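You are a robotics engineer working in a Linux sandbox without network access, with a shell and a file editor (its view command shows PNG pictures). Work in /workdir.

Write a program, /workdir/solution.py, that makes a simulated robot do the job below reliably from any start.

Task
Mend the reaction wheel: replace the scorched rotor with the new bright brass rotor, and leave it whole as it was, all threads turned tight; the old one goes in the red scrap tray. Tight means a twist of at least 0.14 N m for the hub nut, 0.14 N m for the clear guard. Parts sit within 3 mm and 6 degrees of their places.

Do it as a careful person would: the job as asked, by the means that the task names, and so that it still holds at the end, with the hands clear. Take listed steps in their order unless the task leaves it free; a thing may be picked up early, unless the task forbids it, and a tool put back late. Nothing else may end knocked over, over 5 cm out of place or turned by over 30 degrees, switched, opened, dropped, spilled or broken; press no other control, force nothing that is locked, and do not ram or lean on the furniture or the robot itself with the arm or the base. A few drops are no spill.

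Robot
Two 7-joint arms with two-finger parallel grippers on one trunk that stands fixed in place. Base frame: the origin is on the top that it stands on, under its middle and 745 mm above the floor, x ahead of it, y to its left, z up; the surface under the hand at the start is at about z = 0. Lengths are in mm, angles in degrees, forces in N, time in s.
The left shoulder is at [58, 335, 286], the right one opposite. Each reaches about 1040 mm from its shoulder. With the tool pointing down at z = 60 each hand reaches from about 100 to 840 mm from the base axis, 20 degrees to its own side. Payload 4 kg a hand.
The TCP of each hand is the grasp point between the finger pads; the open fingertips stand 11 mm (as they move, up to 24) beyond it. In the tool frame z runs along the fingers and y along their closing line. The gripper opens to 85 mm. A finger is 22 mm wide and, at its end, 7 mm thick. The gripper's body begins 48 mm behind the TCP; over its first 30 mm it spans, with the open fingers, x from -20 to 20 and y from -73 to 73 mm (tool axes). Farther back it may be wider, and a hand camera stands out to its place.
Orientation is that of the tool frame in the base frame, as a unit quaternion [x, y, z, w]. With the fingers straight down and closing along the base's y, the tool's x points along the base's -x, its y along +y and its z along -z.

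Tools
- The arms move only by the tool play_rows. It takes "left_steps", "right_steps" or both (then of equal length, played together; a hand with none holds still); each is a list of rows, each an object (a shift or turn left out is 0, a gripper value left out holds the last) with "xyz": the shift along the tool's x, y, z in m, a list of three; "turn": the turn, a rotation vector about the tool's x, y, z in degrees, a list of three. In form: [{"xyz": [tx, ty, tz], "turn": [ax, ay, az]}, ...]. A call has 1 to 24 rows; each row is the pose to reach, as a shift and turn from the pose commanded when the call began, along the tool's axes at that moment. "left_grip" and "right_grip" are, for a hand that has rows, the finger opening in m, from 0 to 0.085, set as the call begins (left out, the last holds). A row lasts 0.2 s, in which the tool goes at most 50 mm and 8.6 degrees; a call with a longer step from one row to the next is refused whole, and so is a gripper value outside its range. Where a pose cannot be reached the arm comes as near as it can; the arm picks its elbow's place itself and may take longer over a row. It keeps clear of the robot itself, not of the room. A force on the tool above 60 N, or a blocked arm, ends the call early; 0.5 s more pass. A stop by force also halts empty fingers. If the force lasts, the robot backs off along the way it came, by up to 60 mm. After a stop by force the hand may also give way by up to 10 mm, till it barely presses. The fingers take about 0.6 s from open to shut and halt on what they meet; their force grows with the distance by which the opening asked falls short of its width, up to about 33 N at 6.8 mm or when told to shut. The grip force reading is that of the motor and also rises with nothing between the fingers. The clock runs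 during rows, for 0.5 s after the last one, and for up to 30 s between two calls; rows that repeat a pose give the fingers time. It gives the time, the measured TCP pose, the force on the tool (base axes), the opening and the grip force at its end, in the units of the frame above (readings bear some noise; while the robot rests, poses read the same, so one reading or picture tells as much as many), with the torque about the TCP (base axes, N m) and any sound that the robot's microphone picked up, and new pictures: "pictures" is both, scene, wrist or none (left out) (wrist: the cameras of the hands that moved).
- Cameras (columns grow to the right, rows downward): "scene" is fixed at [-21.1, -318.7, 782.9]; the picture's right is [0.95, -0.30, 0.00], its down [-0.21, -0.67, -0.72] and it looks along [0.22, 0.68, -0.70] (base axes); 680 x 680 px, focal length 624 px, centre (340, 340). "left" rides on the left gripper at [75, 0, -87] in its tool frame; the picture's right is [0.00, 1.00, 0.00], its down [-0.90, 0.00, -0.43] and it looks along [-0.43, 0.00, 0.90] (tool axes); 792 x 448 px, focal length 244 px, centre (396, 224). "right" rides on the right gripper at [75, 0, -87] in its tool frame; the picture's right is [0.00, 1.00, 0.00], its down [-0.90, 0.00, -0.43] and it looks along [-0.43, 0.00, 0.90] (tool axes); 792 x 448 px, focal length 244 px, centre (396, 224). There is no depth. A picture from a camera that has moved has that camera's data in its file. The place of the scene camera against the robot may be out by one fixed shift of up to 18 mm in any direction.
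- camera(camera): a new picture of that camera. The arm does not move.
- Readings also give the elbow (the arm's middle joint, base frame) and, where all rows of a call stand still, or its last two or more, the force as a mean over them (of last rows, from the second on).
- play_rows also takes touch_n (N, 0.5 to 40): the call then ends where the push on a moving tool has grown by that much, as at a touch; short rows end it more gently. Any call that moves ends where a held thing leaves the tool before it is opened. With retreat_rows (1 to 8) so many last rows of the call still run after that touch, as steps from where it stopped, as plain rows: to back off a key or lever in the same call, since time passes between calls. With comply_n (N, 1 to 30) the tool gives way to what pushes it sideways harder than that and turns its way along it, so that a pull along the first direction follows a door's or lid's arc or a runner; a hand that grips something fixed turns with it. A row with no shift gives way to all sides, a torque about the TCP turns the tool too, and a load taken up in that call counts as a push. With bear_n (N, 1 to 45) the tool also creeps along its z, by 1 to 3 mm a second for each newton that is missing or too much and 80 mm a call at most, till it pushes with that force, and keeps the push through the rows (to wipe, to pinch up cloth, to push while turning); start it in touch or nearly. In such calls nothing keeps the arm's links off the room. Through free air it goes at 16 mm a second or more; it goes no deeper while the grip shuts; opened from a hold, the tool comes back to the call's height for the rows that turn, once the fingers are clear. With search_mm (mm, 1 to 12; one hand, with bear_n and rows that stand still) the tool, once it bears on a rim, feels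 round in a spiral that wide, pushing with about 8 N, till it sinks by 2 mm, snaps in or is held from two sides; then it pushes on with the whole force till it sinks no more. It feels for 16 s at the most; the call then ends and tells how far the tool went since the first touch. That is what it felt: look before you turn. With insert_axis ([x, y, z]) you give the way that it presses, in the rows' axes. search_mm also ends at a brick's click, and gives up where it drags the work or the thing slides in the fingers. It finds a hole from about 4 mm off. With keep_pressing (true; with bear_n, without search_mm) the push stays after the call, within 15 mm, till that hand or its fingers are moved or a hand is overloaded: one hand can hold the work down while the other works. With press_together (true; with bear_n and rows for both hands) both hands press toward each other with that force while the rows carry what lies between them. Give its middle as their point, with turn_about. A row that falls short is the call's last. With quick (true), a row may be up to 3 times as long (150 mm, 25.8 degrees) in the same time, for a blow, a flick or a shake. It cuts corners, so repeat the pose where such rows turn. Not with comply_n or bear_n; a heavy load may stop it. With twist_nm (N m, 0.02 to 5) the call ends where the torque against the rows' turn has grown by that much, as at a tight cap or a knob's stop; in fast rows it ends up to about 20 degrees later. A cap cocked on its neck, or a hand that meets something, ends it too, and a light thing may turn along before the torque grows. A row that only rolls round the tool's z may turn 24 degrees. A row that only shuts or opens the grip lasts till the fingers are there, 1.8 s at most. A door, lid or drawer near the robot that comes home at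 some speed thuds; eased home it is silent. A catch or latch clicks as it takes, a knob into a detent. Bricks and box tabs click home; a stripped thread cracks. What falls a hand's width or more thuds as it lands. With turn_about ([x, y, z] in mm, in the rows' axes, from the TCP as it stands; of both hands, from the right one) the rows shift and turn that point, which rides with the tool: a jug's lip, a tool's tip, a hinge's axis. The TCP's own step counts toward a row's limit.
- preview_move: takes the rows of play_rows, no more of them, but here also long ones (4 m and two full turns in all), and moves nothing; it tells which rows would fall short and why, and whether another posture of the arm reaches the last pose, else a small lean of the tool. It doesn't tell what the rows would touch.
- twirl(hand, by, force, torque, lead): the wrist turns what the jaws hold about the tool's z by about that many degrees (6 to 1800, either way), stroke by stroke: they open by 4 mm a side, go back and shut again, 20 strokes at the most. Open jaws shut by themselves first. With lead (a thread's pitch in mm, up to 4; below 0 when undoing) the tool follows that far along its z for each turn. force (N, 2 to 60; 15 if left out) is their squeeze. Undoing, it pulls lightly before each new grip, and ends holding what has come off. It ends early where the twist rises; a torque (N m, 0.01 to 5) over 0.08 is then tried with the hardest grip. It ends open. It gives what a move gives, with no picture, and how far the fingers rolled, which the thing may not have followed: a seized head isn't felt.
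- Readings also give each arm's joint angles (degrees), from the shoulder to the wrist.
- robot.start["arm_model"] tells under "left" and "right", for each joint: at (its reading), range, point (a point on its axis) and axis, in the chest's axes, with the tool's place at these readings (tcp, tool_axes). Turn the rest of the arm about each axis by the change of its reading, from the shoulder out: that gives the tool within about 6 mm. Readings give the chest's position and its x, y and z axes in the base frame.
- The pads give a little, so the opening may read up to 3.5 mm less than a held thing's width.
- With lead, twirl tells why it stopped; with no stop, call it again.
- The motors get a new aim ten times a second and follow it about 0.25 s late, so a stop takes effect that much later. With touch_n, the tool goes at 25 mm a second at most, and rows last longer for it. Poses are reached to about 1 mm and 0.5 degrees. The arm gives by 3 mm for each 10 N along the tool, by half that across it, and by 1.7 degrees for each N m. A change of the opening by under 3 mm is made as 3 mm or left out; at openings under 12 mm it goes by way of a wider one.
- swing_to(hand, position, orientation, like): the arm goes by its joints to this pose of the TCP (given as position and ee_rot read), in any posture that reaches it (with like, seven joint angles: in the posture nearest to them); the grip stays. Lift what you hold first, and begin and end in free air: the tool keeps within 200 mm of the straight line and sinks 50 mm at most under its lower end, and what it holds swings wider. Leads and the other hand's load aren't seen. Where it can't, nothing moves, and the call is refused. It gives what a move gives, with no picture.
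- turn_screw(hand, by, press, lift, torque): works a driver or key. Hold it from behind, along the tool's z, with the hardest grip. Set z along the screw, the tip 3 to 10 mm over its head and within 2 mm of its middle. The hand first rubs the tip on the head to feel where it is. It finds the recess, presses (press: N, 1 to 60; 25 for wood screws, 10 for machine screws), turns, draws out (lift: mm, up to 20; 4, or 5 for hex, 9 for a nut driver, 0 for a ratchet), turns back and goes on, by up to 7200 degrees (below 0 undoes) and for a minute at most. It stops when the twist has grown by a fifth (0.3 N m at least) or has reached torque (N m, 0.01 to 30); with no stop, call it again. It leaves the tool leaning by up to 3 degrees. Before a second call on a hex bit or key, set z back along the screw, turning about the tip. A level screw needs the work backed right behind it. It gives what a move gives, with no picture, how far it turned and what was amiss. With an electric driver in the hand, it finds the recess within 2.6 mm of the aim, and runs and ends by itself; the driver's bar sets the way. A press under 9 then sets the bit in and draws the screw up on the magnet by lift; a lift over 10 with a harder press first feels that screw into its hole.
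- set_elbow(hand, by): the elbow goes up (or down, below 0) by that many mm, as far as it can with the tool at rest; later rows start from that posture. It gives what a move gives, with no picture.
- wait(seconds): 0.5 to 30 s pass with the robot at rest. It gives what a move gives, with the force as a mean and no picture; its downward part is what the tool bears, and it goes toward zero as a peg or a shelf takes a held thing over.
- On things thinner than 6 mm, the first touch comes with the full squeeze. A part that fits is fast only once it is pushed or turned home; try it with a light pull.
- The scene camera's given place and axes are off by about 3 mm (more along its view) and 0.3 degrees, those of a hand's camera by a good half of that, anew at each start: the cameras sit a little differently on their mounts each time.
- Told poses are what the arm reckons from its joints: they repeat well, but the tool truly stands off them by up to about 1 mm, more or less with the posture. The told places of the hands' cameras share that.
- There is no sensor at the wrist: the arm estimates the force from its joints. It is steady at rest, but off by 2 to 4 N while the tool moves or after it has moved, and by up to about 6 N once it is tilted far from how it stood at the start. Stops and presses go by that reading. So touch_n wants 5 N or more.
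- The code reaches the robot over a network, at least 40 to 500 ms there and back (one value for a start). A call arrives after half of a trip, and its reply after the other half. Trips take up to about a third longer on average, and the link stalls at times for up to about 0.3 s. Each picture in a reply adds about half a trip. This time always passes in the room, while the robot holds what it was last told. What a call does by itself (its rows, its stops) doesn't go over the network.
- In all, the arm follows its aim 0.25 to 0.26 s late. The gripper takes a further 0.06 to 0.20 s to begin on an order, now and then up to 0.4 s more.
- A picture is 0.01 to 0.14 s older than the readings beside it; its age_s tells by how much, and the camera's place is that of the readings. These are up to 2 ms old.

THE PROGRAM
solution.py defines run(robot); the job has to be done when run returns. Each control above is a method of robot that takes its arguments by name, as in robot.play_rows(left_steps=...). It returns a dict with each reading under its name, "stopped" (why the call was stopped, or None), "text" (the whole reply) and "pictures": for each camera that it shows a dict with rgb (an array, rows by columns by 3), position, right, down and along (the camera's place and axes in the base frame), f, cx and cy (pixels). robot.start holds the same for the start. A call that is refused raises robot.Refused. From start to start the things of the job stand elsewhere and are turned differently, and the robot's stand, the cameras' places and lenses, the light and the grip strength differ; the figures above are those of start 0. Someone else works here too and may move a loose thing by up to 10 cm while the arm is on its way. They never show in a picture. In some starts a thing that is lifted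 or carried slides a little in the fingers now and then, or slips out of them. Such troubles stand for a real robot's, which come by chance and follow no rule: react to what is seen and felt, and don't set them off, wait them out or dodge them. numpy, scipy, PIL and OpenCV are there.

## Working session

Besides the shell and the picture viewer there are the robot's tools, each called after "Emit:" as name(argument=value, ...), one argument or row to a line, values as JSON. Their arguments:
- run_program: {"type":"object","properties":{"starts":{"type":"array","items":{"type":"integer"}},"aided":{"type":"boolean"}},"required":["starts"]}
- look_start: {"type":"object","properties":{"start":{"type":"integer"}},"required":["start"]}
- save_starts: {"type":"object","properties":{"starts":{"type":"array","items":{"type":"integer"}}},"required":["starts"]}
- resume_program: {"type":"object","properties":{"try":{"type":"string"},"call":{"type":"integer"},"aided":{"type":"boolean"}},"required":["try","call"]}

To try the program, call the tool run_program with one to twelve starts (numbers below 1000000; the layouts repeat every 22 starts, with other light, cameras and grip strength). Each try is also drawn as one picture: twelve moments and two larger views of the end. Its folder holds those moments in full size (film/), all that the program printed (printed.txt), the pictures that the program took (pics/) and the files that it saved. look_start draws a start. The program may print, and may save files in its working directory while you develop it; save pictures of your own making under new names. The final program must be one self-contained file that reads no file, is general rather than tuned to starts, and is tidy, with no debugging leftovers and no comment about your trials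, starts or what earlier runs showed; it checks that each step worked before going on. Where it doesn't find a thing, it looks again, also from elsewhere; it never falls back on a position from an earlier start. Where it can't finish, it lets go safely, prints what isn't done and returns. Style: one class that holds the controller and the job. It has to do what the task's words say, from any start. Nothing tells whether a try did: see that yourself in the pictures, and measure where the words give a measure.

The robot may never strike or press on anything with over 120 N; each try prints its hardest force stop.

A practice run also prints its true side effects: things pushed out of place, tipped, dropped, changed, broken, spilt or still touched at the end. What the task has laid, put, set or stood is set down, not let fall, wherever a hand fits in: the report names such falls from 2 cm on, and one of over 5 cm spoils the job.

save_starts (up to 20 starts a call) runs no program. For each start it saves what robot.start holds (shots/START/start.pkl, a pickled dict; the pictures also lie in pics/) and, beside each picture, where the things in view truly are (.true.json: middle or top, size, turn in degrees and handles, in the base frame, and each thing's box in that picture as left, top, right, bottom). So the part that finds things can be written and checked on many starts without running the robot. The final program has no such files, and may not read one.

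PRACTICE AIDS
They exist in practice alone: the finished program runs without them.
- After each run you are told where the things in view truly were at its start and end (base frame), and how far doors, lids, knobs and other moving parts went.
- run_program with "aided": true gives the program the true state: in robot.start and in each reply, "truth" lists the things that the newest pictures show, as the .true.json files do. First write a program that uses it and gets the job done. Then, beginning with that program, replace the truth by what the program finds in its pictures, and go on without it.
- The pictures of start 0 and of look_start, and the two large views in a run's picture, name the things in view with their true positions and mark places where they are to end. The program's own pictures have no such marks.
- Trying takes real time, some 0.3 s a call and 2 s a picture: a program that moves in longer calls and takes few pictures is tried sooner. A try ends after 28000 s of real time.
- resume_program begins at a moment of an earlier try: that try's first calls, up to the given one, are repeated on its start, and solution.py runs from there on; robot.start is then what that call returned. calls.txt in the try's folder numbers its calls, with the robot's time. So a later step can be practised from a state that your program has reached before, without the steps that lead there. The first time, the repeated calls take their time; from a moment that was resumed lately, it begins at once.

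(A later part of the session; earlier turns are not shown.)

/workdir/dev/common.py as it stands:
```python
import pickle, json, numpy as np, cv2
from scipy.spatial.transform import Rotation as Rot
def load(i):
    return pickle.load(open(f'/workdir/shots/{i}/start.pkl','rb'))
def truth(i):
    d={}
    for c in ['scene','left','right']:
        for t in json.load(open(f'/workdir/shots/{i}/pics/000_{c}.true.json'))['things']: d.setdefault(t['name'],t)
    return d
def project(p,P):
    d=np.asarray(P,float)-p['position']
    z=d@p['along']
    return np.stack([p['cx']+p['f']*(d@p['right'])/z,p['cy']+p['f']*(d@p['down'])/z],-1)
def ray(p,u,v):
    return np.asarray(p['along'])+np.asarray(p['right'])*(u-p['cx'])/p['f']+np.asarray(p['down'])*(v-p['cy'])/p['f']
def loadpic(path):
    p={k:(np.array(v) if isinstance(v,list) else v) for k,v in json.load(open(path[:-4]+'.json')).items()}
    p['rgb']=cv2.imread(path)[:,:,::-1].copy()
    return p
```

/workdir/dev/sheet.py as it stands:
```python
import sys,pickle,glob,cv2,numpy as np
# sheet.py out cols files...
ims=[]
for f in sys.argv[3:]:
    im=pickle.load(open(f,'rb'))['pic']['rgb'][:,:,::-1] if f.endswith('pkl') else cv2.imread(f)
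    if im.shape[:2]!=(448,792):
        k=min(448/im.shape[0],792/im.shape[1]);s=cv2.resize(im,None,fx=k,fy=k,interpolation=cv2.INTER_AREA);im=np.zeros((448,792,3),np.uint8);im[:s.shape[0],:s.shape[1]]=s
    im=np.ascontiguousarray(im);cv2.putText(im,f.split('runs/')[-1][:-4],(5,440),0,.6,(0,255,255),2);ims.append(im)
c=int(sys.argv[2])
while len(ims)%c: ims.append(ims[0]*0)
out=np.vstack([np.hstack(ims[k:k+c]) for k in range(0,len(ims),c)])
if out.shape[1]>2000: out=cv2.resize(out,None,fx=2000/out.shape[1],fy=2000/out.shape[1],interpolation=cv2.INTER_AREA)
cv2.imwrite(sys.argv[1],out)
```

Emit:
run_program(
  starts=[16,17,18,19,20,21,22,23,25,32],
  aided=true,
)

```text
start 16: the program ran to its end; ended at 51 s after 34 calls; force stops 0; side effects: none; picture: runs/015_start16/film.png
truly, at the start (base frame, mm): wheel motor base middle [358.0, 367.0, 34.0], turned -162.0 degrees; bright brass rotor middle [175.0, 240.0, 8.0], turned -117.0 degrees; encoder disc middle [358.0, 367.0, 52.0], turned -162.0 degrees; hub nut middle [358.0, 367.0, 65.0], turned -162.0 degrees; clear guard middle [358.0, 367.0, 55.0], turned -162.0 degrees; scorched rotor middle [358.0, 367.0, 38.0], turned -162.0 degrees; scrap top [309.0, 598.0, 4.0], turned -104.0 degrees; leaflet middle [508.0, 171.0, 133.0], turned -142.0 degrees; red scrap tray middle [309.0, 598.0, 15.0], turned -104.0 degrees
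truly, at the end (base frame, mm): wheel motor base middle [358.0, 367.0, 34.0], turned -162.0 degrees; bright brass rotor middle [175.0, 240.0, 8.0], turned -117.0 degrees; encoder disc middle [358.0, 367.0, 52.0], turned -162.0 degrees; hub nut middle [358.0, 367.0, 65.0], turned -162.0 degrees; clear guard middle [358.0, 367.0, 55.0], turned -162.0 degrees; scorched rotor middle [358.0, 367.0, 38.0], turned -162.0 degrees; scrap top [309.0, 598.0, 4.0], turned -104.0 degrees; leaflet middle [508.0, 171.0, 133.0], turned -142.0 degrees
truly, parts that move: window sash turns from 0 (shut) to 80 (open) degrees: 0 at the start, 0 to 0 on the way, 0 at the end
[38r t=26.3] main left -67.90338187082706 82.09661812917294 leaflet [ 448.9  246.6 -142. ]
[54r t=39.2] tray left 0
[62r t=46.6] brass right 0
[67r t=50.5] end

start 17: the program ran to its end; ended at 48 s after 32 calls; force stops 0; side effects: none; picture: runs/015_start17/film.png
truly, at the start (base frame, mm): wheel motor base middle [243.0, 153.0, 34.0], turned -116.0 degrees; bright brass rotor middle [93.0, -20.0, 8.0], turned -10.0 degrees; encoder disc middle [243.0, 153.0, 52.0], turned -116.0 degrees; clear guard middle [243.0, 153.0, 55.0], turned -116.0 degrees; scorched rotor middle [243.0, 153.0, 38.0], turned -116.0 degrees; scrap top [70.0, 134.0, 4.0], turned 103.0 degrees; leaflet middle [492.0, 202.0, 133.0], turned -88.0 degrees; microfibre cloth middle [450.0, 949.0, 223.0], its own corners [[610.0, 1123.0, 223.0], [287.0, 1108.0, 224.0], [296.0, 785.0, 223.0], [618.0, 800.0, 225.0]], 100% lying open; top tool chest drawer middle [344.0, 950.0, 112.0], slid to 0.0 (shut 0.0, open 375.0); red scrap tray middle [70.0, 134.0, 15.0], turned 103.0 degrees
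truly, at the end (base frame, mm): wheel motor base middle [243.0, 153.0, 34.0], turned -116.0 degrees; bright brass rotor middle [93.0, -20.0, 8.0], turned -10.0 degrees; encoder disc middle [243.0, 153.0, 52.0], turned -116.0 degrees; hub nut middle [243.0, 153.0, 65.0], turned -116.0 degrees; clear guard middle [243.0, 153.0, 55.0], turned -116.0 degrees; scorched rotor middle [243.0, 153.0, 38.0], turned -116.0 degrees; scrap top [70.0, 134.0, 4.0], turned 103.0 degrees; red scrap tray middle [70.0, 134.0, 15.0], turned 103.0 degrees
truly, parts that move: top tool chest drawer slides from 0 (shut) to 375 (open) mm: 0 at the start, 0 to 0 on the way, 0 at the end
[39r t=26.6] main right -5.75723706669109 144.2427629333089 leaflet [396.1 198.6 -88. ]
[56r t=39.3] brass right 20
[61r t=42.3] tray right 0
[68r t=48.2] end

start 18: the program ran to its end; ended at 57 s after 33 calls; force stops 0; side effects: none; picture: runs/015_start18/film.png
truly, at the start (base frame, mm): wheel motor base middle [271.0, 233.0, 34.0], turned -111.0 degrees; bright brass rotor middle [59.0, 214.0, 8.0], turned 36.0 degrees; encoder disc middle [271.0, 233.0, 52.0], turned -111.0 degrees; hub nut middle [271.0, 233.0, 65.0], turned -111.0 degrees; clear guard middle [271.0, 233.0, 55.0], turned -111.0 degrees; scorched rotor middle [271.0, 233.0, 38.0], turned -111.0 degrees; scrap top [406.0, 423.0, 4.0], turned -174.0 degrees; leaflet middle [458.0, 48.0, 133.0], turned -153.0 degrees; red scrap tray middle [406.0, 423.0, 15.0], turned -174.0 degrees
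truly, at the end (base frame, mm): wheel motor base middle [271.0, 233.0, 34.0], turned -111.0 degrees; bright brass rotor middle [59.0, 214.0, 8.0], turned 36.0 degrees; encoder disc middle [271.0, 233.0, 52.0], turned -111.0 degrees; hub nut middle [271.0, 233.0, 65.0], turned -111.0 degrees; clear guard middle [271.0, 233.0, 55.0], turned -111.0 degrees; scorched rotor middle [271.0, 233.0, 38.0], turned -111.0 degrees; scrap top [406.0, 423.0, 4.0], turned -174.0 degrees; red scrap tray middle [406.0, 423.0, 15.0], turned -174.0 degrees; leaflet middle [458.0, 48.0, 133.0], turned -153.0 degrees
[41r t=25.4] main right -5.548236519491795 144.4517634805082 leaflet [ 414.4  133.5 -153. ]
[61r t=38.0] brass right -10
[61r t=38.0] TROUBLE brass no hover
[78r t=53.3] tray left 0
[84r t=57.1] end

start 19: the program ran to its end; ended at 61 s after 35 calls; force stops 0; side effects: none; picture: runs/015_start19/film.png
truly, at the start (base frame, mm): wheel motor base middle [195.0, 220.0, 34.0], turned -123.0 degrees; bright brass rotor middle [312.0, 331.0, 8.0], turned -27.0 degrees; encoder disc middle [195.0, 220.0, 52.0], turned -123.0 degrees; hub nut middle [195.0, 220.0, 65.0], turned -123.0 degrees; clear guard middle [195.0, 220.0, 55.0], turned -123.0 degrees; scorched rotor middle [195.0, 220.0, 38.0], turned -123.0 degrees; scrap top [406.0, 453.0, 4.0], turned -143.0 degrees; leaflet middle [449.0, 111.0, 133.0], turned -139.0 degrees; red scrap tray middle [406.0, 453.0, 15.0], turned -143.0 degrees
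truly, at the end (base frame, mm): wheel motor base middle [195.0, 220.0, 34.0], turned -123.0 degrees; bright brass rotor middle [312.0, 331.0, 8.0], turned -27.0 degrees; encoder disc middle [195.0, 220.0, 52.0], turned -123.0 degrees; hub nut middle [195.0, 220.0, 65.0], turned -123.0 degrees; clear guard middle [195.0, 220.0, 55.0], turned -123.0 degrees; scorched rotor middle [195.0, 220.0, 38.0], turned -123.0 degrees; scrap top [406.0, 453.0, 4.0], turned -143.0 degrees; red scrap tray middle [406.0, 453.0, 15.0], turned -143.0 degrees; leaflet middle [449.0, 111.0, 133.0], turned -139.0 degrees
[40r t=28.9] main right 1.2117248913572638 151.21172489135728 leaflet [ 386.   183.5 -139. ]
[57r t=42.8] brass right 0
[69r t=55.9] tray left 0
[75r t=60.6] end

start 20: the program ran to its end; ended at 53 s after 33 calls; force stops 0; side effects: none; picture: runs/015_start20/film.png
truly, at the start (base frame, mm): wheel motor base middle [175.0, 239.0, 34.0], turned -46.0 degrees; bright brass rotor middle [2.0, 174.0, 8.0], turned -65.0 degrees; encoder disc middle [175.0, 239.0, 52.0], turned -46.0 degrees; hub nut middle [175.0, 239.0, 65.0], turned -46.0 degrees; clear guard middle [175.0, 239.0, 55.0], turned -46.0 degrees; scorched rotor middle [175.0, 239.0, 38.0], turned -46.0 degrees; scrap top [254.0, 404.0, 4.0], turned -164.0 degrees; leaflet middle [344.0, 119.0, 133.0], turned -142.0 degrees; red scrap tray middle [254.0, 404.0, 15.0], turned -164.0 degrees
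truly, at the end (base frame, mm): wheel motor base middle [175.0, 239.0, 34.0], turned -46.0 degrees; bright brass rotor middle [2.0, 174.0, 8.0], turned -65.0 degrees; encoder disc middle [175.0, 239.0, 52.0], turned -46.0 degrees; hub nut middle [175.0, 239.0, 65.0], turned -46.0 degrees; clear guard middle [175.0, 239.0, 55.0], turned -46.0 degrees; scorched rotor middle [175.0, 239.0, 38.0], turned -46.0 degrees; scrap top [254.0, 404.0, 4.0], turned -164.0 degrees; red scrap tray middle [254.0, 404.0, 15.0], turned -164.0 degrees; leaflet middle [344.0, 119.0, 133.0], turned -142.0 degrees
[45r t=28.2] main right -61.433789941322004 88.566210058678 leaflet [ 284.9  194.6 -142. ]
[69r t=44.9] brass right 0
[75r t=48.4] tray right 10
[81r t=52.3] end

start 21: the program ran to its end; ended at 71 s after 36 calls; force stops 0; side effects: none; picture: runs/015_start21/film.png
truly, at the start (base frame, mm): wheel motor base middle [162.0, 194.0, 34.0], turned -132.0 degrees; bright brass rotor middle [211.0, 346.0, 8.0], turned -18.0 degrees; encoder disc middle [162.0, 194.0, 52.0], turned -132.0 degrees; hub nut middle [162.0, 194.0, 65.0], turned -132.0 degrees; clear guard middle [162.0, 194.0, 55.0], turned -132.0 degrees; scorched rotor middle [162.0, 194.0, 38.0], turned -132.0 degrees; scrap top [334.0, 483.0, 4.0], turned -122.0 degrees; leaflet middle [438.0, 51.0, 133.0], turned -140.0 degrees; red scrap tray middle [334.0, 483.0, 15.0], turned -122.0 degrees
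truly, at the end (base frame, mm): wheel motor base middle [162.0, 194.0, 34.0], turned -132.0 degrees; bright brass rotor middle [211.0, 346.0, 8.0], turned -18.0 degrees; encoder disc middle [162.0, 194.0, 52.0], turned -132.0 degrees; hub nut middle [162.0, 194.0, 65.0], turned -132.0 degrees; clear guard middle [162.0, 194.0, 55.0], turned -132.0 degrees; scorched rotor middle [162.0, 194.0, 38.0], turned -132.0 degrees; scrap top [334.0, 483.0, 4.0], turned -122.0 degrees; red scrap tray middle [334.0, 483.0, 15.0], turned -122.0 degrees
[50r t=31.6] main right 3.984752992623598 153.9847529926236 leaflet [ 376.3  124.5 -140. ]
[72r t=48.0] brass right 0
[93r t=65.8] tray left 0
[100r t=70.4] end

start 22: the program ran to its end; ended at 46 s after 37 calls; force stops 0; side effects: none; picture: runs/015_start22/film.png
truly, at the start (base frame, mm): wheel motor base middle [189.0, 367.0, 34.0], turned -99.0 degrees; bright brass rotor middle [166.0, 67.0, 8.0], turned 88.0 degrees; encoder disc middle [189.0, 367.0, 52.0], turned -99.0 degrees; hub nut middle [189.0, 367.0, 65.0], turned -99.0 degrees; clear guard middle [189.0, 367.0, 55.0], turned -99.0 degrees; scorched rotor middle [189.0, 367.0, 38.0], turned -99.0 degrees; scrap top [75.0, 195.0, 4.0], turned 14.0 degrees; leaflet middle [402.0, 346.0, 133.0], turned -82.0 degrees; bronze filter middle [355.0, -305.0, 22.0], turned -90.0 degrees; red scrap tray middle [75.0, 195.0, 15.0], turned 14.0 degrees; microfibre cloth middle [450.0, 1049.0, 223.0], its own corners [[610.0, 1223.0, 223.0], [287.0, 1208.0, 224.0], [296.0, 885.0, 223.0], [618.0, 900.0, 225.0]], 100% lying open
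truly, at the end (base frame, mm): wheel motor base middle [189.0, 367.0, 34.0], turned -99.0 degrees; bright brass rotor middle [166.0, 67.0, 8.0], turned 88.0 degrees; encoder disc middle [189.0, 367.0, 52.0], turned -99.0 degrees; hub nut middle [189.0, 367.0, 65.0], turned -99.0 degrees; clear guard middle [189.0, 367.0, 55.0], turned -99.0 degrees; scorched rotor middle [189.0, 367.0, 38.0], turned -99.0 degrees; scrap top [75.0, 195.0, 4.0], turned 14.0 degrees; red scrap tray middle [75.0, 195.0, 15.0], turned 14.0 degrees; leaflet middle [402.0, 346.0, 133.0], turned -82.0 degrees
[36r t=25.8] main right -20.49206565147344 129.50793434852656 leaflet [306.9 332.6 -82. ]
[50r t=34.4] not reachable [ 79.5 709.  135.   50.    0. ]
[50r t=34.4] not reachable [ 79.5 709.  135.   50.    0. ]
[52r t=35.8] not reachable [ 79.5 709.  135.   50.    0. ]
[52r t=35.8] not reachable [ 79.5 709.  135.   50.    0. ]
[55r t=37.1] not reachable [ 79.5 709.  135.   50.    0. ]
[55r t=37.1] not reachable [ 79.5 709.  135.   50.    0. ]
[55r t=37.1] TROUBLE wheel there is no clear way to [189. 367. 135.]
[55r t=37.1] brass right 0
[60r t=41.3] tray right 0
[66r t=46.1] end

start 23: the program ran to its end; ended at 59 s after 35 calls; force stops 0; side effects: none; picture: runs/015_start23/film.png
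truly, at the start (base frame, mm): wheel motor base middle [249.0, 186.0, 34.0], turned -112.0 degrees; bright brass rotor middle [29.0, 200.0, 8.0], turned 84.0 degrees; encoder disc middle [249.0, 186.0, 52.0], turned -112.0 degrees; hub nut middle [249.0, 186.0, 65.0], turned -112.0 degrees; clear guard middle [249.0, 186.0, 55.0], turned -112.0 degrees; scorched rotor middle [249.0, 186.0, 38.0], turned -112.0 degrees; scrap top [371.0, 427.0, 4.0], turned -118.0 degrees; leaflet middle [383.0, -12.0, 133.0], turned -126.0 degrees; red scrap tray middle [371.0, 427.0, 15.0], turned -118.0 degrees
truly, at the end (base frame, mm): wheel motor base middle [249.0, 186.0, 34.0], turned -112.0 degrees; bright brass rotor middle [29.0, 200.0, 8.0], turned 84.0 degrees; encoder disc middle [249.0, 186.0, 52.0], turned -112.0 degrees; hub nut middle [249.0, 186.0, 65.0], turned -112.0 degrees; clear guard middle [249.0, 186.0, 55.0], turned -112.0 degrees; scorched rotor middle [249.0, 186.0, 38.0], turned -112.0 degrees; scrap top [371.0, 427.0, 4.0], turned -118.0 degrees; red scrap tray middle [371.0, 427.0, 15.0], turned -118.0 degrees; leaflet middle [383.0, -12.0, 133.0], turned -126.0 degrees
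[43r t=29.1] main right -5.10693420012548 144.89306579987453 leaflet [ 305.3   44.4 -126. ]
[61r t=42.7] brass right 0
[73r t=54.4] tray left 0
[78r t=58.4] end

start 25: the program ran to its end; ended at 66 s after 36 calls; force stops 0; side effects: none; picture: runs/015_start25/film.png
truly, at the start (base frame, mm): wheel motor base middle [247.0, 320.0, 34.0], turned -174.0 degrees; bright brass rotor middle [78.0, 194.0, 8.0], turned 75.0 degrees; encoder disc middle [247.0, 320.0, 52.0], turned -174.0 degrees; hub nut middle [247.0, 320.0, 65.0], turned -174.0 degrees; clear guard middle [247.0, 320.0, 55.0], turned -174.0 degrees; scorched rotor middle [247.0, 320.0, 38.0], turned -174.0 degrees; scrap top [340.0, 503.0, 4.0], turned -132.0 degrees; leaflet middle [365.0, 101.0, 133.0], turned -144.0 degrees; red scrap tray middle [340.0, 503.0, 15.0], turned -132.0 degrees
truly, at the end (base frame, mm): wheel motor base middle [247.0, 320.0, 34.0], turned -174.0 degrees; bright brass rotor middle [78.0, 194.0, 8.0], turned 75.0 degrees; encoder disc middle [247.0, 320.0, 52.0], turned -174.0 degrees; hub nut middle [247.0, 320.0, 65.0], turned -174.0 degrees; clear guard middle [247.0, 320.0, 55.0], turned -174.0 degrees; scorched rotor middle [247.0, 320.0, 38.0], turned -174.0 degrees; scrap top [340.0, 503.0, 4.0], turned -132.0 degrees; red scrap tray middle [340.0, 503.0, 15.0], turned -132.0 degrees; leaflet middle [365.0, 101.0, 133.0], turned -144.0 degrees
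[45r t=29.4] main right -1.0582605982172595 148.94173940178274 leaflet [ 308.6  178.7 -144. ]
[67r t=44.7] brass right 0
[86r t=60.8] tray left 0
[93r t=65.4] end

start 32: the program ran to its end; ended at 47 s after 34 calls; force stops 0; side effects: none; picture: runs/015_start32/film.png
truly, at the start (base frame, mm): wheel motor base middle [1.0, -583.0, 34.0], turned 104.0 degrees; bright brass rotor middle [239.0, -321.0, 8.0], turned 146.0 degrees; encoder disc middle [1.0, -583.0, 52.0], turned 104.0 degrees; hub nut middle [1.0, -583.0, 65.0], turned 104.0 degrees; clear guard middle [1.0, -583.0, 55.0], turned 104.0 degrees; scorched rotor middle [1.0, -583.0, 38.0], turned 104.0 degrees; scrap top [161.0, -551.0, 4.0], turned 83.0 degrees; red scrap tray middle [161.0, -551.0, 15.0], turned 83.0 degrees
truly, at the end (base frame, mm): wheel motor base middle [1.0, -583.0, 34.0], turned 104.0 degrees; bright brass rotor middle [239.0, -321.0, 8.0], turned 146.0 degrees; encoder disc middle [1.0, -583.0, 52.0], turned 104.0 degrees; hub nut middle [1.0, -583.0, 65.0], turned 104.0 degrees; clear guard middle [1.0, -583.0, 55.0], turned 104.0 degrees; scorched rotor middle [1.0, -583.0, 38.0], turned 104.0 degrees; scrap top [161.0, -551.0, 4.0], turned 83.0 degrees; red scrap tray middle [161.0, -551.0, 15.0], turned 83.0 degrees
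[40r t=26.3] main right -178.1318737146656 -28.131873714665602 leaflet None
[54r t=37.5] tray right -10
[62r t=42.9] brass left 0
[67r t=47.1] end
```

```bash
cd /workdir && python3 dev/sheet.py tmp/s.png 3 $(for i in 4 5 6 7 8 11 12 14 15; do echo runs/014_start$i/back_left.pkl; done; for i in 2 9 13; do echo runs/014_start$i/back_right.pkl; done; for i in 17 18 20 21 22 25; do echo runs/015_start$i/back_left.pkl; done)
```

```text
(no output)
```

View /workdir/tmp/s.png

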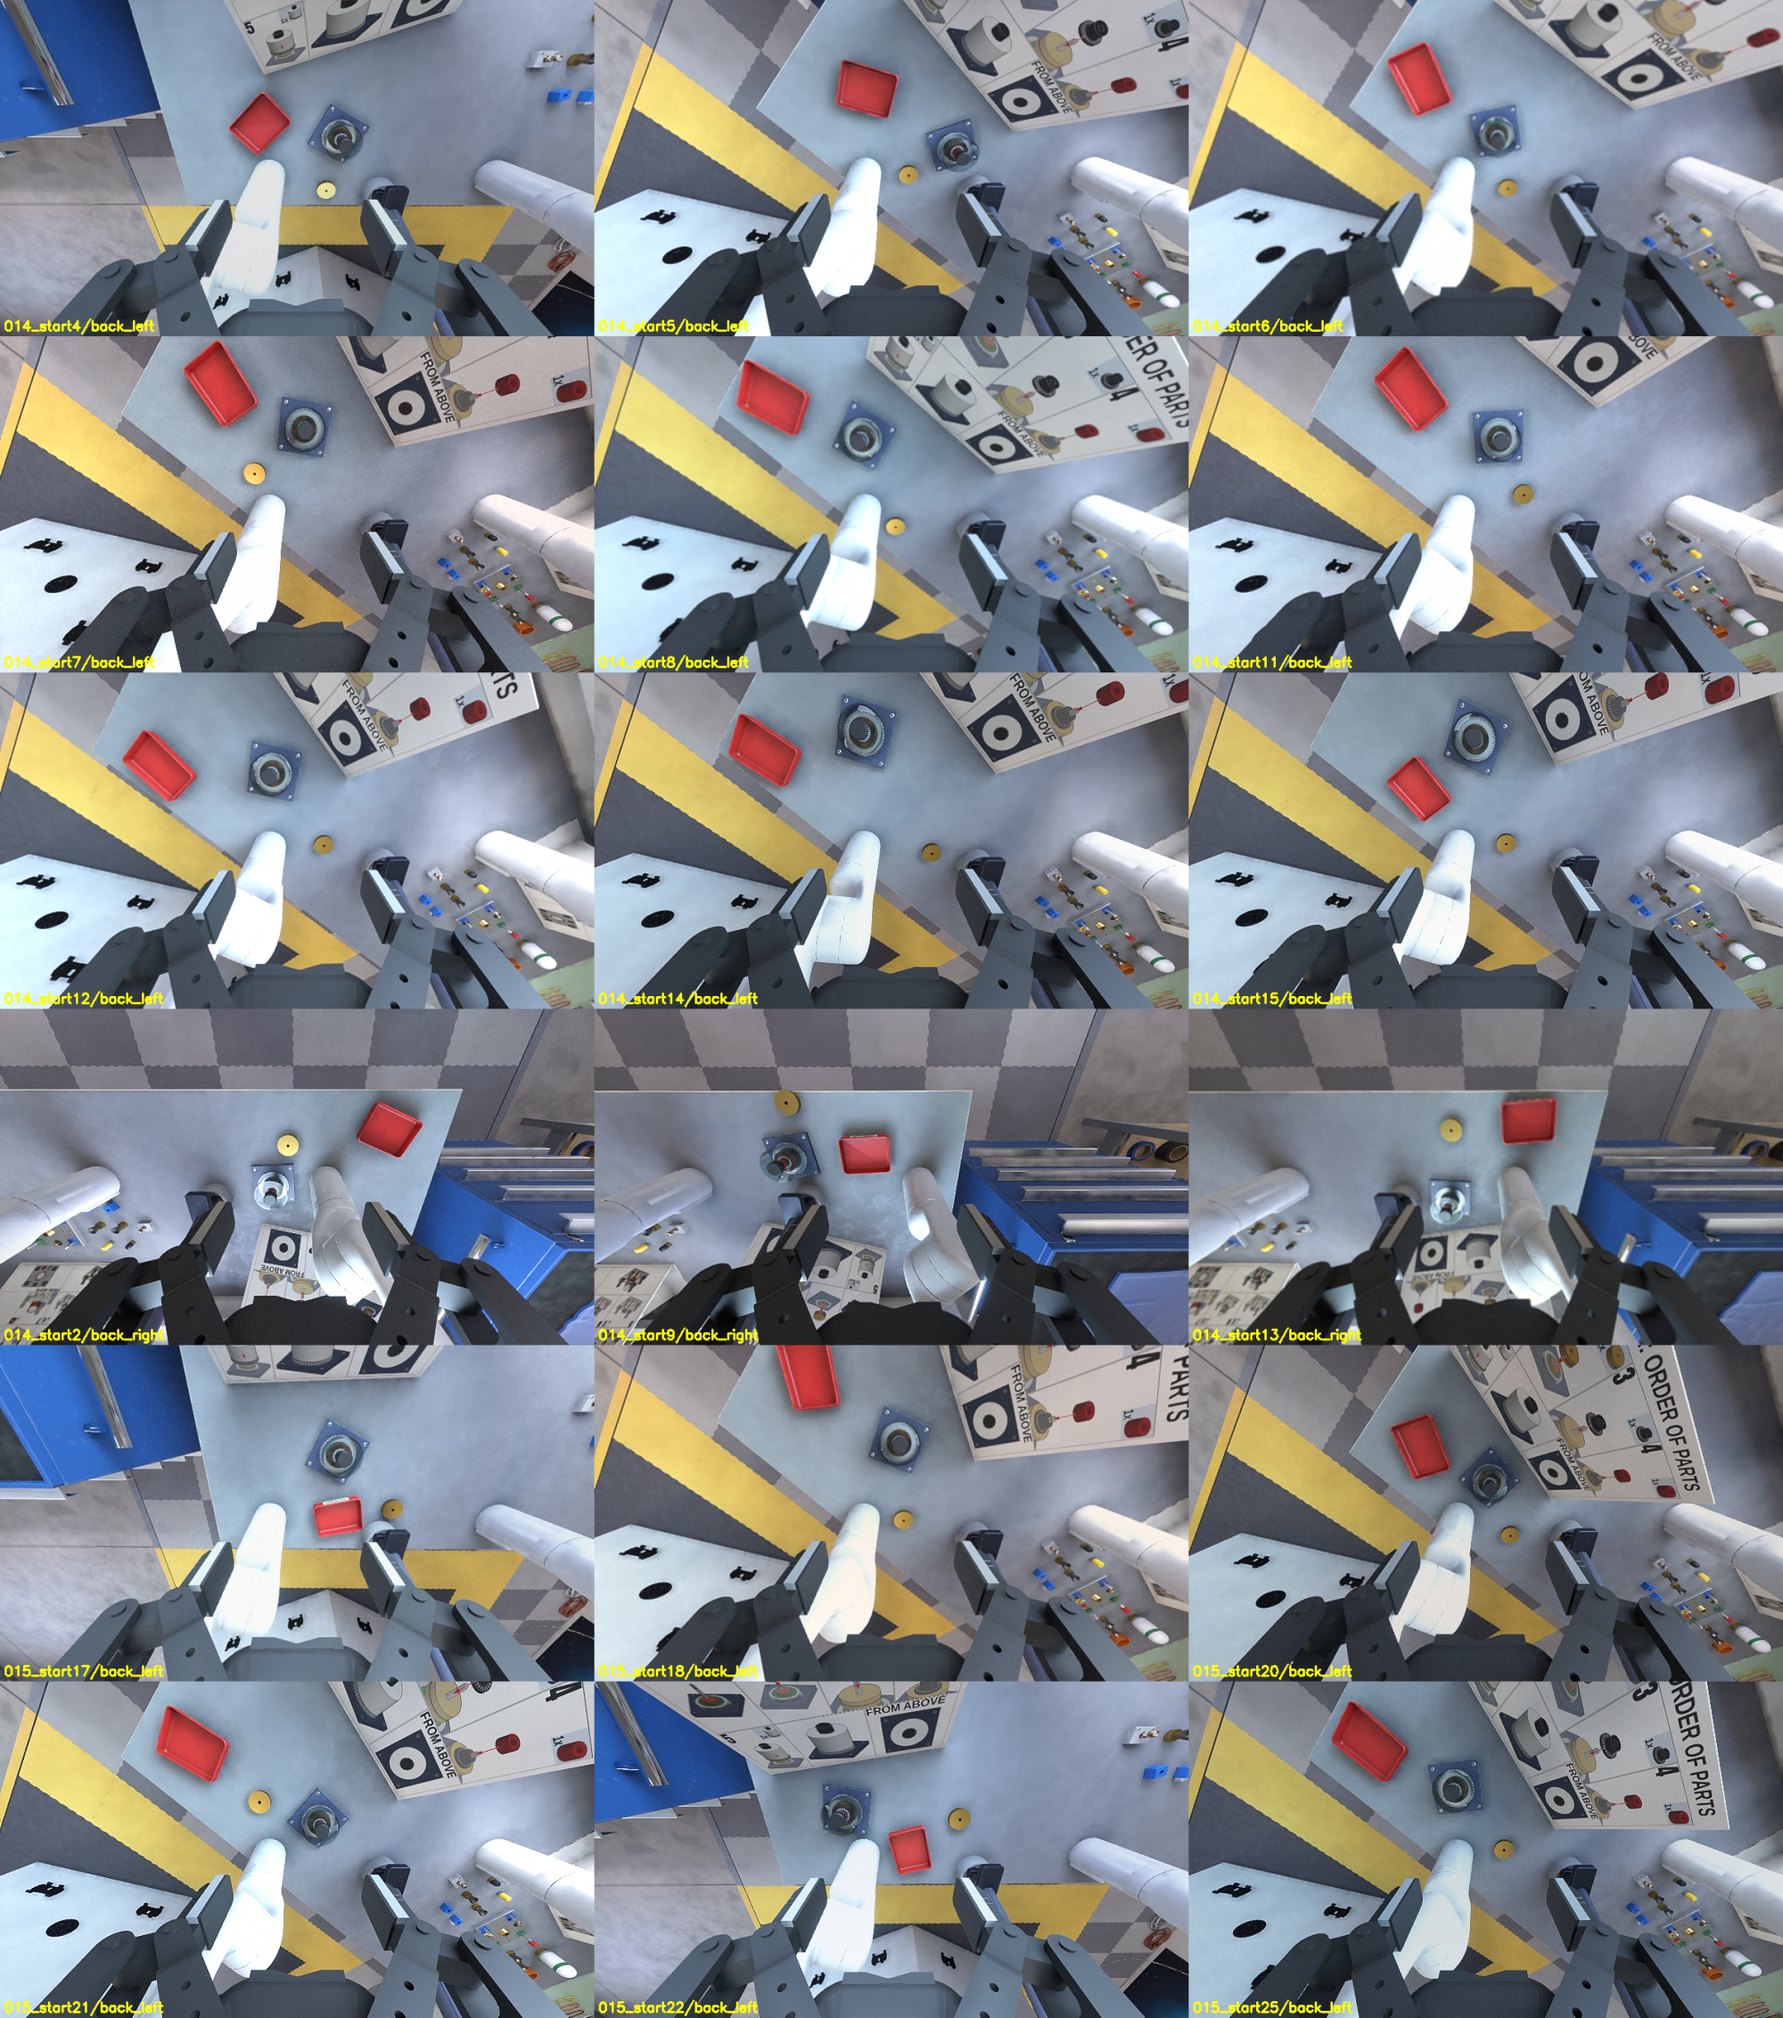

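```bash
cd /workdir/dev && cat > data.py <<'E'
from common import *
import glob,os
np.set_printoptions(precision=2,suppress=True,linewidth=220)
RUNS=sorted(glob.glob('/workdir/runs/01[45]_start*'),key=lambda d:int(d.split('start')[-1])%22)
LEAF={2:(-242,-310,75),13:(-213,-208,99)}
def get(d):
    n=int(d.split('start')[-1]);P={os.path.basename(f)[:-4]:pickle.load(open(f,'rb')) for f in glob.glob(d+'/*.pkl')}
    T=truth(n%22)
    leaf=LEAF.get(n%22) or ((*T['leaflet']['centre'][:2],T['leaflet']['yaw']) if 'leaflet' in T else None)
    if leaf:
        a=np.radians(leaf[2]+90);leaf=np.array([leaf[0]-96*np.cos(a),leaf[1]-96*np.sin(a),leaf[2]])
    return n,P,dict(wheel=np.array([*T['wheel motor base']['centre'][:2],T['wheel motor base']['yaw']]),tray=np.array([*T['scrap']['top'][:2],T['scrap']['yaw']]),brass=np.array(T['bright brass rotor']['centre'][:2]),leaf=leaf)
E
cat > t10.py <<'E'
from data import *
ims=[]
for d in RUNS:
    n,P,T=get(d);l=T['leaf']
    if l is None: continue
    U,V=np.meshgrid(np.arange(-230,230.),np.arange(310,-15.,-1))
    a=np.radians(l[2]);ex=np.array([np.cos(a),np.sin(a),0]);ey=np.array([-np.sin(a)*134/297,np.cos(a)*134/297,265/297])
    X=np.r_[l[:2],0]+U[...,None]*ex+V[...,None]*ey
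    for k in ('rest','back_left','scene'):
        p=P[k]['pic'];uv=project(p,X).astype(np.float32)-.5
        im=cv2.remap(p['rgb'],uv[...,0],uv[...,1],cv2.INTER_LINEAR).astype(np.float32)
        im[(im.sum(2)==0)]=np.nan
        if k!='scene': im[uv[...,1]>255]=np.nan
        ims.append(im)
m=np.nan_to_num(np.nanmedian(ims,0)).astype(np.uint8)[:,:,::-1];m=cv2.resize(m,None,fx=2.5,fy=2.5,interpolation=cv2.INTER_CUBIC)
for u in range(-200,201,50): cv2.putText(m,str(u),(int((u+230)*2.5)-10,805),0,.5,(0,0,255),1);cv2.line(m,(int((u+230)*2.5),770),(int((u+230)*2.5),790),(0,0,255))
for v in range(0,301,50): cv2.putText(m,str(v),(0,int((310-v)*2.5)),0,.5,(0,0,255),1);cv2.line(m,(30,int((310-v)*2.5)),(55,int((310-v)*2.5)),(0,0,255))
cv2.imwrite('/workdir/tmp/s.png',m)
E
python3 t10.py 2>/dev/null; ls /workdir/runs/00[789]*/pics/*right.png /workdir/runs/01[01]*/pics/*right.png | sed 's/.*runs.//' | tr '\n' ' '
```

```text
007_start5/pics/070_right.png 007_start5/pics/076_right.png 007_start5/pics/078_right.png 007_start5/pics/080_right.png 007_start5/pics/083_right.png 007_start5/pics/086_right.png 007_start5/pics/091_right.png 007_start5/pics/098_right.png 007_start5/pics/106_right.png 007_start5/pics/114_right.png 007_start5/pics/122_right.png 007_start5/pics/129_right.png 007_start5/pics/137_right.png 007_start5/pics/145_right.png 007_start5/pics/152_right.png 007_start5/pics/160_right.png 007_start5/pics/168_right.png 007_start5/pics/175_right.png 007_start5/pics/183_right.png 007_start5/pics/186_right.png 007_start5/pics/190_right.png 007_start5/pics/192_right.png 007_start5/pics/194_right.png 007_start5/pics/197_right.png 008_start5/pics/199_right.png 008_start5/pics/201_right.png 008_start5/pics/204_right.png 008_start5/pics/206_right.png 008_start5/pics/208_right.png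 008_start5/pics/217_right.png 008_start5/pics/219_right.png 008_start5/pics/221_right.png 008_start5/pics/223_right.png 008_start5/pics/225_right.png 008_start5/pics/227_right.png 008_start5/pics/230_right.png 008_start5/pics/232_right.png 008_start5/pics/240_right.png 008_start5/pics/242_right.png 008_start5/pics/256_right.png 008_start5/pics/258_right.png 008_start5/pics/260_right.png 008_start5/pics/261_right.png 008_start5/pics/266_right.png 008_start5/pics/273_right.png 008_start5/pics/280_right.png 008_start5/pics/287_right.png 009_start5/pics/200_right.png 009_start5/pics/202_right.png 009_start5/pics/225_right.png 009_start5/pics/227_right.png 009_start5/pics/229_right.png 009_start5/pics/231_right.png 009_start5/pics/233_right.png 009_start5/pics/235_right.png 009_start5/pics/237_right.png 009_start5/pics/239_right.png 009_start5/pics/247_right.png 009_start5/pics/249_right.png 009_start5/pics/251_right.png 009_start5/pics/253_right.png 009_start5/pics/259_right.png 009_start5/pics/266_right.png 009_start5/pics/269_right.png 009_start5/pics/274_right.png 009_start5/pics/276_right.png 009_start5/pics/280_right.png 009_start5/pics/281_right.png 010_start5/pics/282_right.png 010_start5/pics/283_right.png 010_start5/pics/286_right.png 010_start5/pics/288_right.png 010_start5/pics/292_right.png 010_start5/pics/294_right.png 010_start5/pics/296_right.png 010_start5/pics/298_right.png 010_start5/pics/299_right.png 010_start5/pics/302_right.png 010_start5/pics/304_right.png 010_start5/pics/308_right.png 010_start5/pics/310_right.png 010_start5/pics/313_right.png 010_start5/pics/315_right.png 010_start5/pics/318_right.png 010_start5/pics/320_right.png 010_start5/pics/323_right.png 010_start5/pics/326_right.png 010_start5/pics/329_right.png 010_start5/pics/331_right.png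 010_start5/pics/333_right.png 010_start5/pics/336_right.png 010_start5/pics/341_right.png 010_start5/pics/344_right.png 010_start5/pics/354_right.png 010_start5/pics/357_right.png 010_start5/pics/362_right.png 011_start5/pics/364_right.png 011_start5/pics/366_right.png 011_start5/pics/373_right.png 011_start5/pics/381_right.png 011_start5/pics/388_right.png 011_start5/pics/394_right.png 011_start5/pics/399_right.png 011_start5/pics/404_right.png 011_start5/pics/407_right.png 011_start5/pics/410_right.png 011_start5/pics/412_right.png 011_start5/pics/416_right.png 011_start5/pics/418_right.png 011_start5/pics/425_right.png 011_start5/pics/428_right.png 011_start5/pics/433_right.png 011_start5/pics/435_right.png 011_start5/pics/442_right.png 011_start5/pics/445_right.png 011_start5/pics/447_right.png 011_start5/pics/449_right.png 011_start5/pics/452_right.png 
```

View /workdir/tmp/s.png

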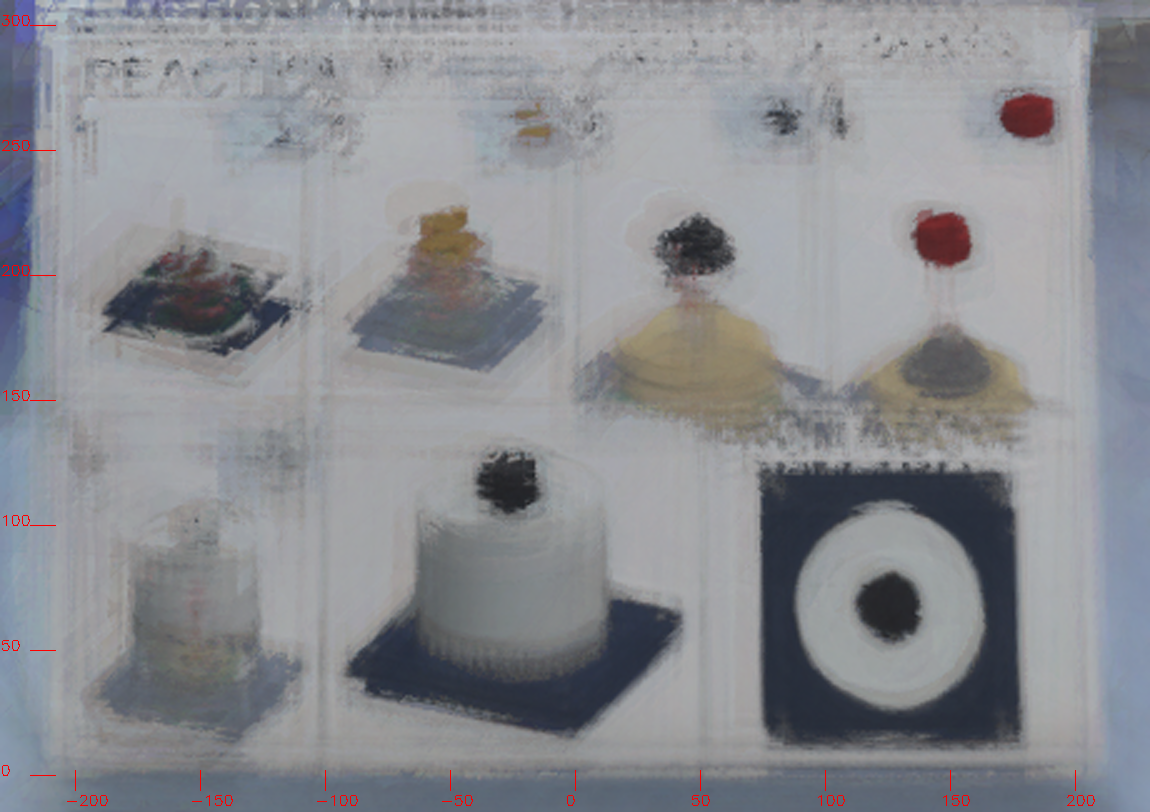

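```bash
cd /workdir/dev && cat > t10.py <<'E'
from data import *
from scipy.optimize import minimize
D=[get(d) for d in RUNS]
def stack(off,lean,step,colour=False):
  ims=[]
  for n,P,T in D:
    l=T['leaf']
    if l is None: continue
    U,V=np.meshgrid(np.arange(-230,230.,step),np.arange(310,-15.,-step))
    a=np.radians(l[2]);ex=np.array([np.cos(a),np.sin(a),0]);b=np.array([-np.sin(a),np.cos(a),0]);ey=b*np.sin(np.radians(lean))+[0,0,np.cos(np.radians(lean))]
    X=np.r_[l[:2],0]+off*b+U[...,None]*ex+V[...,None]*ey
    for k in ('rest','back_left'):
        p=P[k]['pic'];uv=project(p,X).astype(np.float32)-.5
        im=cv2.remap(p['rgb'],uv[...,0],uv[...,1],cv2.INTER_LINEAR).astype(np.float32)
        im[(im.sum(2)==0)]=np.nan
        im[(uv[...,1]>255)&(abs(uv[...,0]-396)<90+(uv[...,1]-255)*1.7)]=np.nan
        ims.append(im/np.nanpercentile(im,70)*180)
  return np.array(ims)
def cost(x):
    s=stack(*x,5)[:,4:-4,5:-5].mean(-1);return np.nanmean(abs(s-np.nanmedian(s,0)))
r=minimize(cost,[0,26.8],method='Nelder-Mead',options=dict(initial_simplex=[[0,26.8],[8,26.8],[0,22]],xatol=.2,fatol=.01));print(r.x,r.fun,cost([0,26.8]))
m=np.nan_to_num(np.nanmedian(stack(*r.x,1),0)).clip(0,255).astype(np.uint8)[:,:,::-1];m=cv2.resize(m,None,fx=2.5,fy=2.5,interpolation=cv2.INTER_CUBIC)
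for u in range(-200,201,50): cv2.putText(m,str(u),(int((u+230)*2.5)-10,805),0,.5,(0,0,255),1);cv2.line(m,(int((u+230)*2.5),770),(int((u+230)*2.5),790),(0,0,255))
for v in range(0,301,50): cv2.putText(m,str(v),(0,int((310-v)*2.5)),0,.5,(0,0,255),1);cv2.line(m,(30,int((310-v)*2.5)),(55,int((310-v)*2.5)),(0,0,255))
cv2.imwrite('/workdir/tmp/s.png',m)
E
python3 t10.py 2>/dev/null; cd ..; python3 dev/sheet.py tmp/s2.png 2 runs/009_start5/pics/{253,266,276,281}_right.png runs/010_start5/pics/{299,344,354,362}_right.png
```

```text
[-2.23 29.38] 12.972041130065918 13.963998
```

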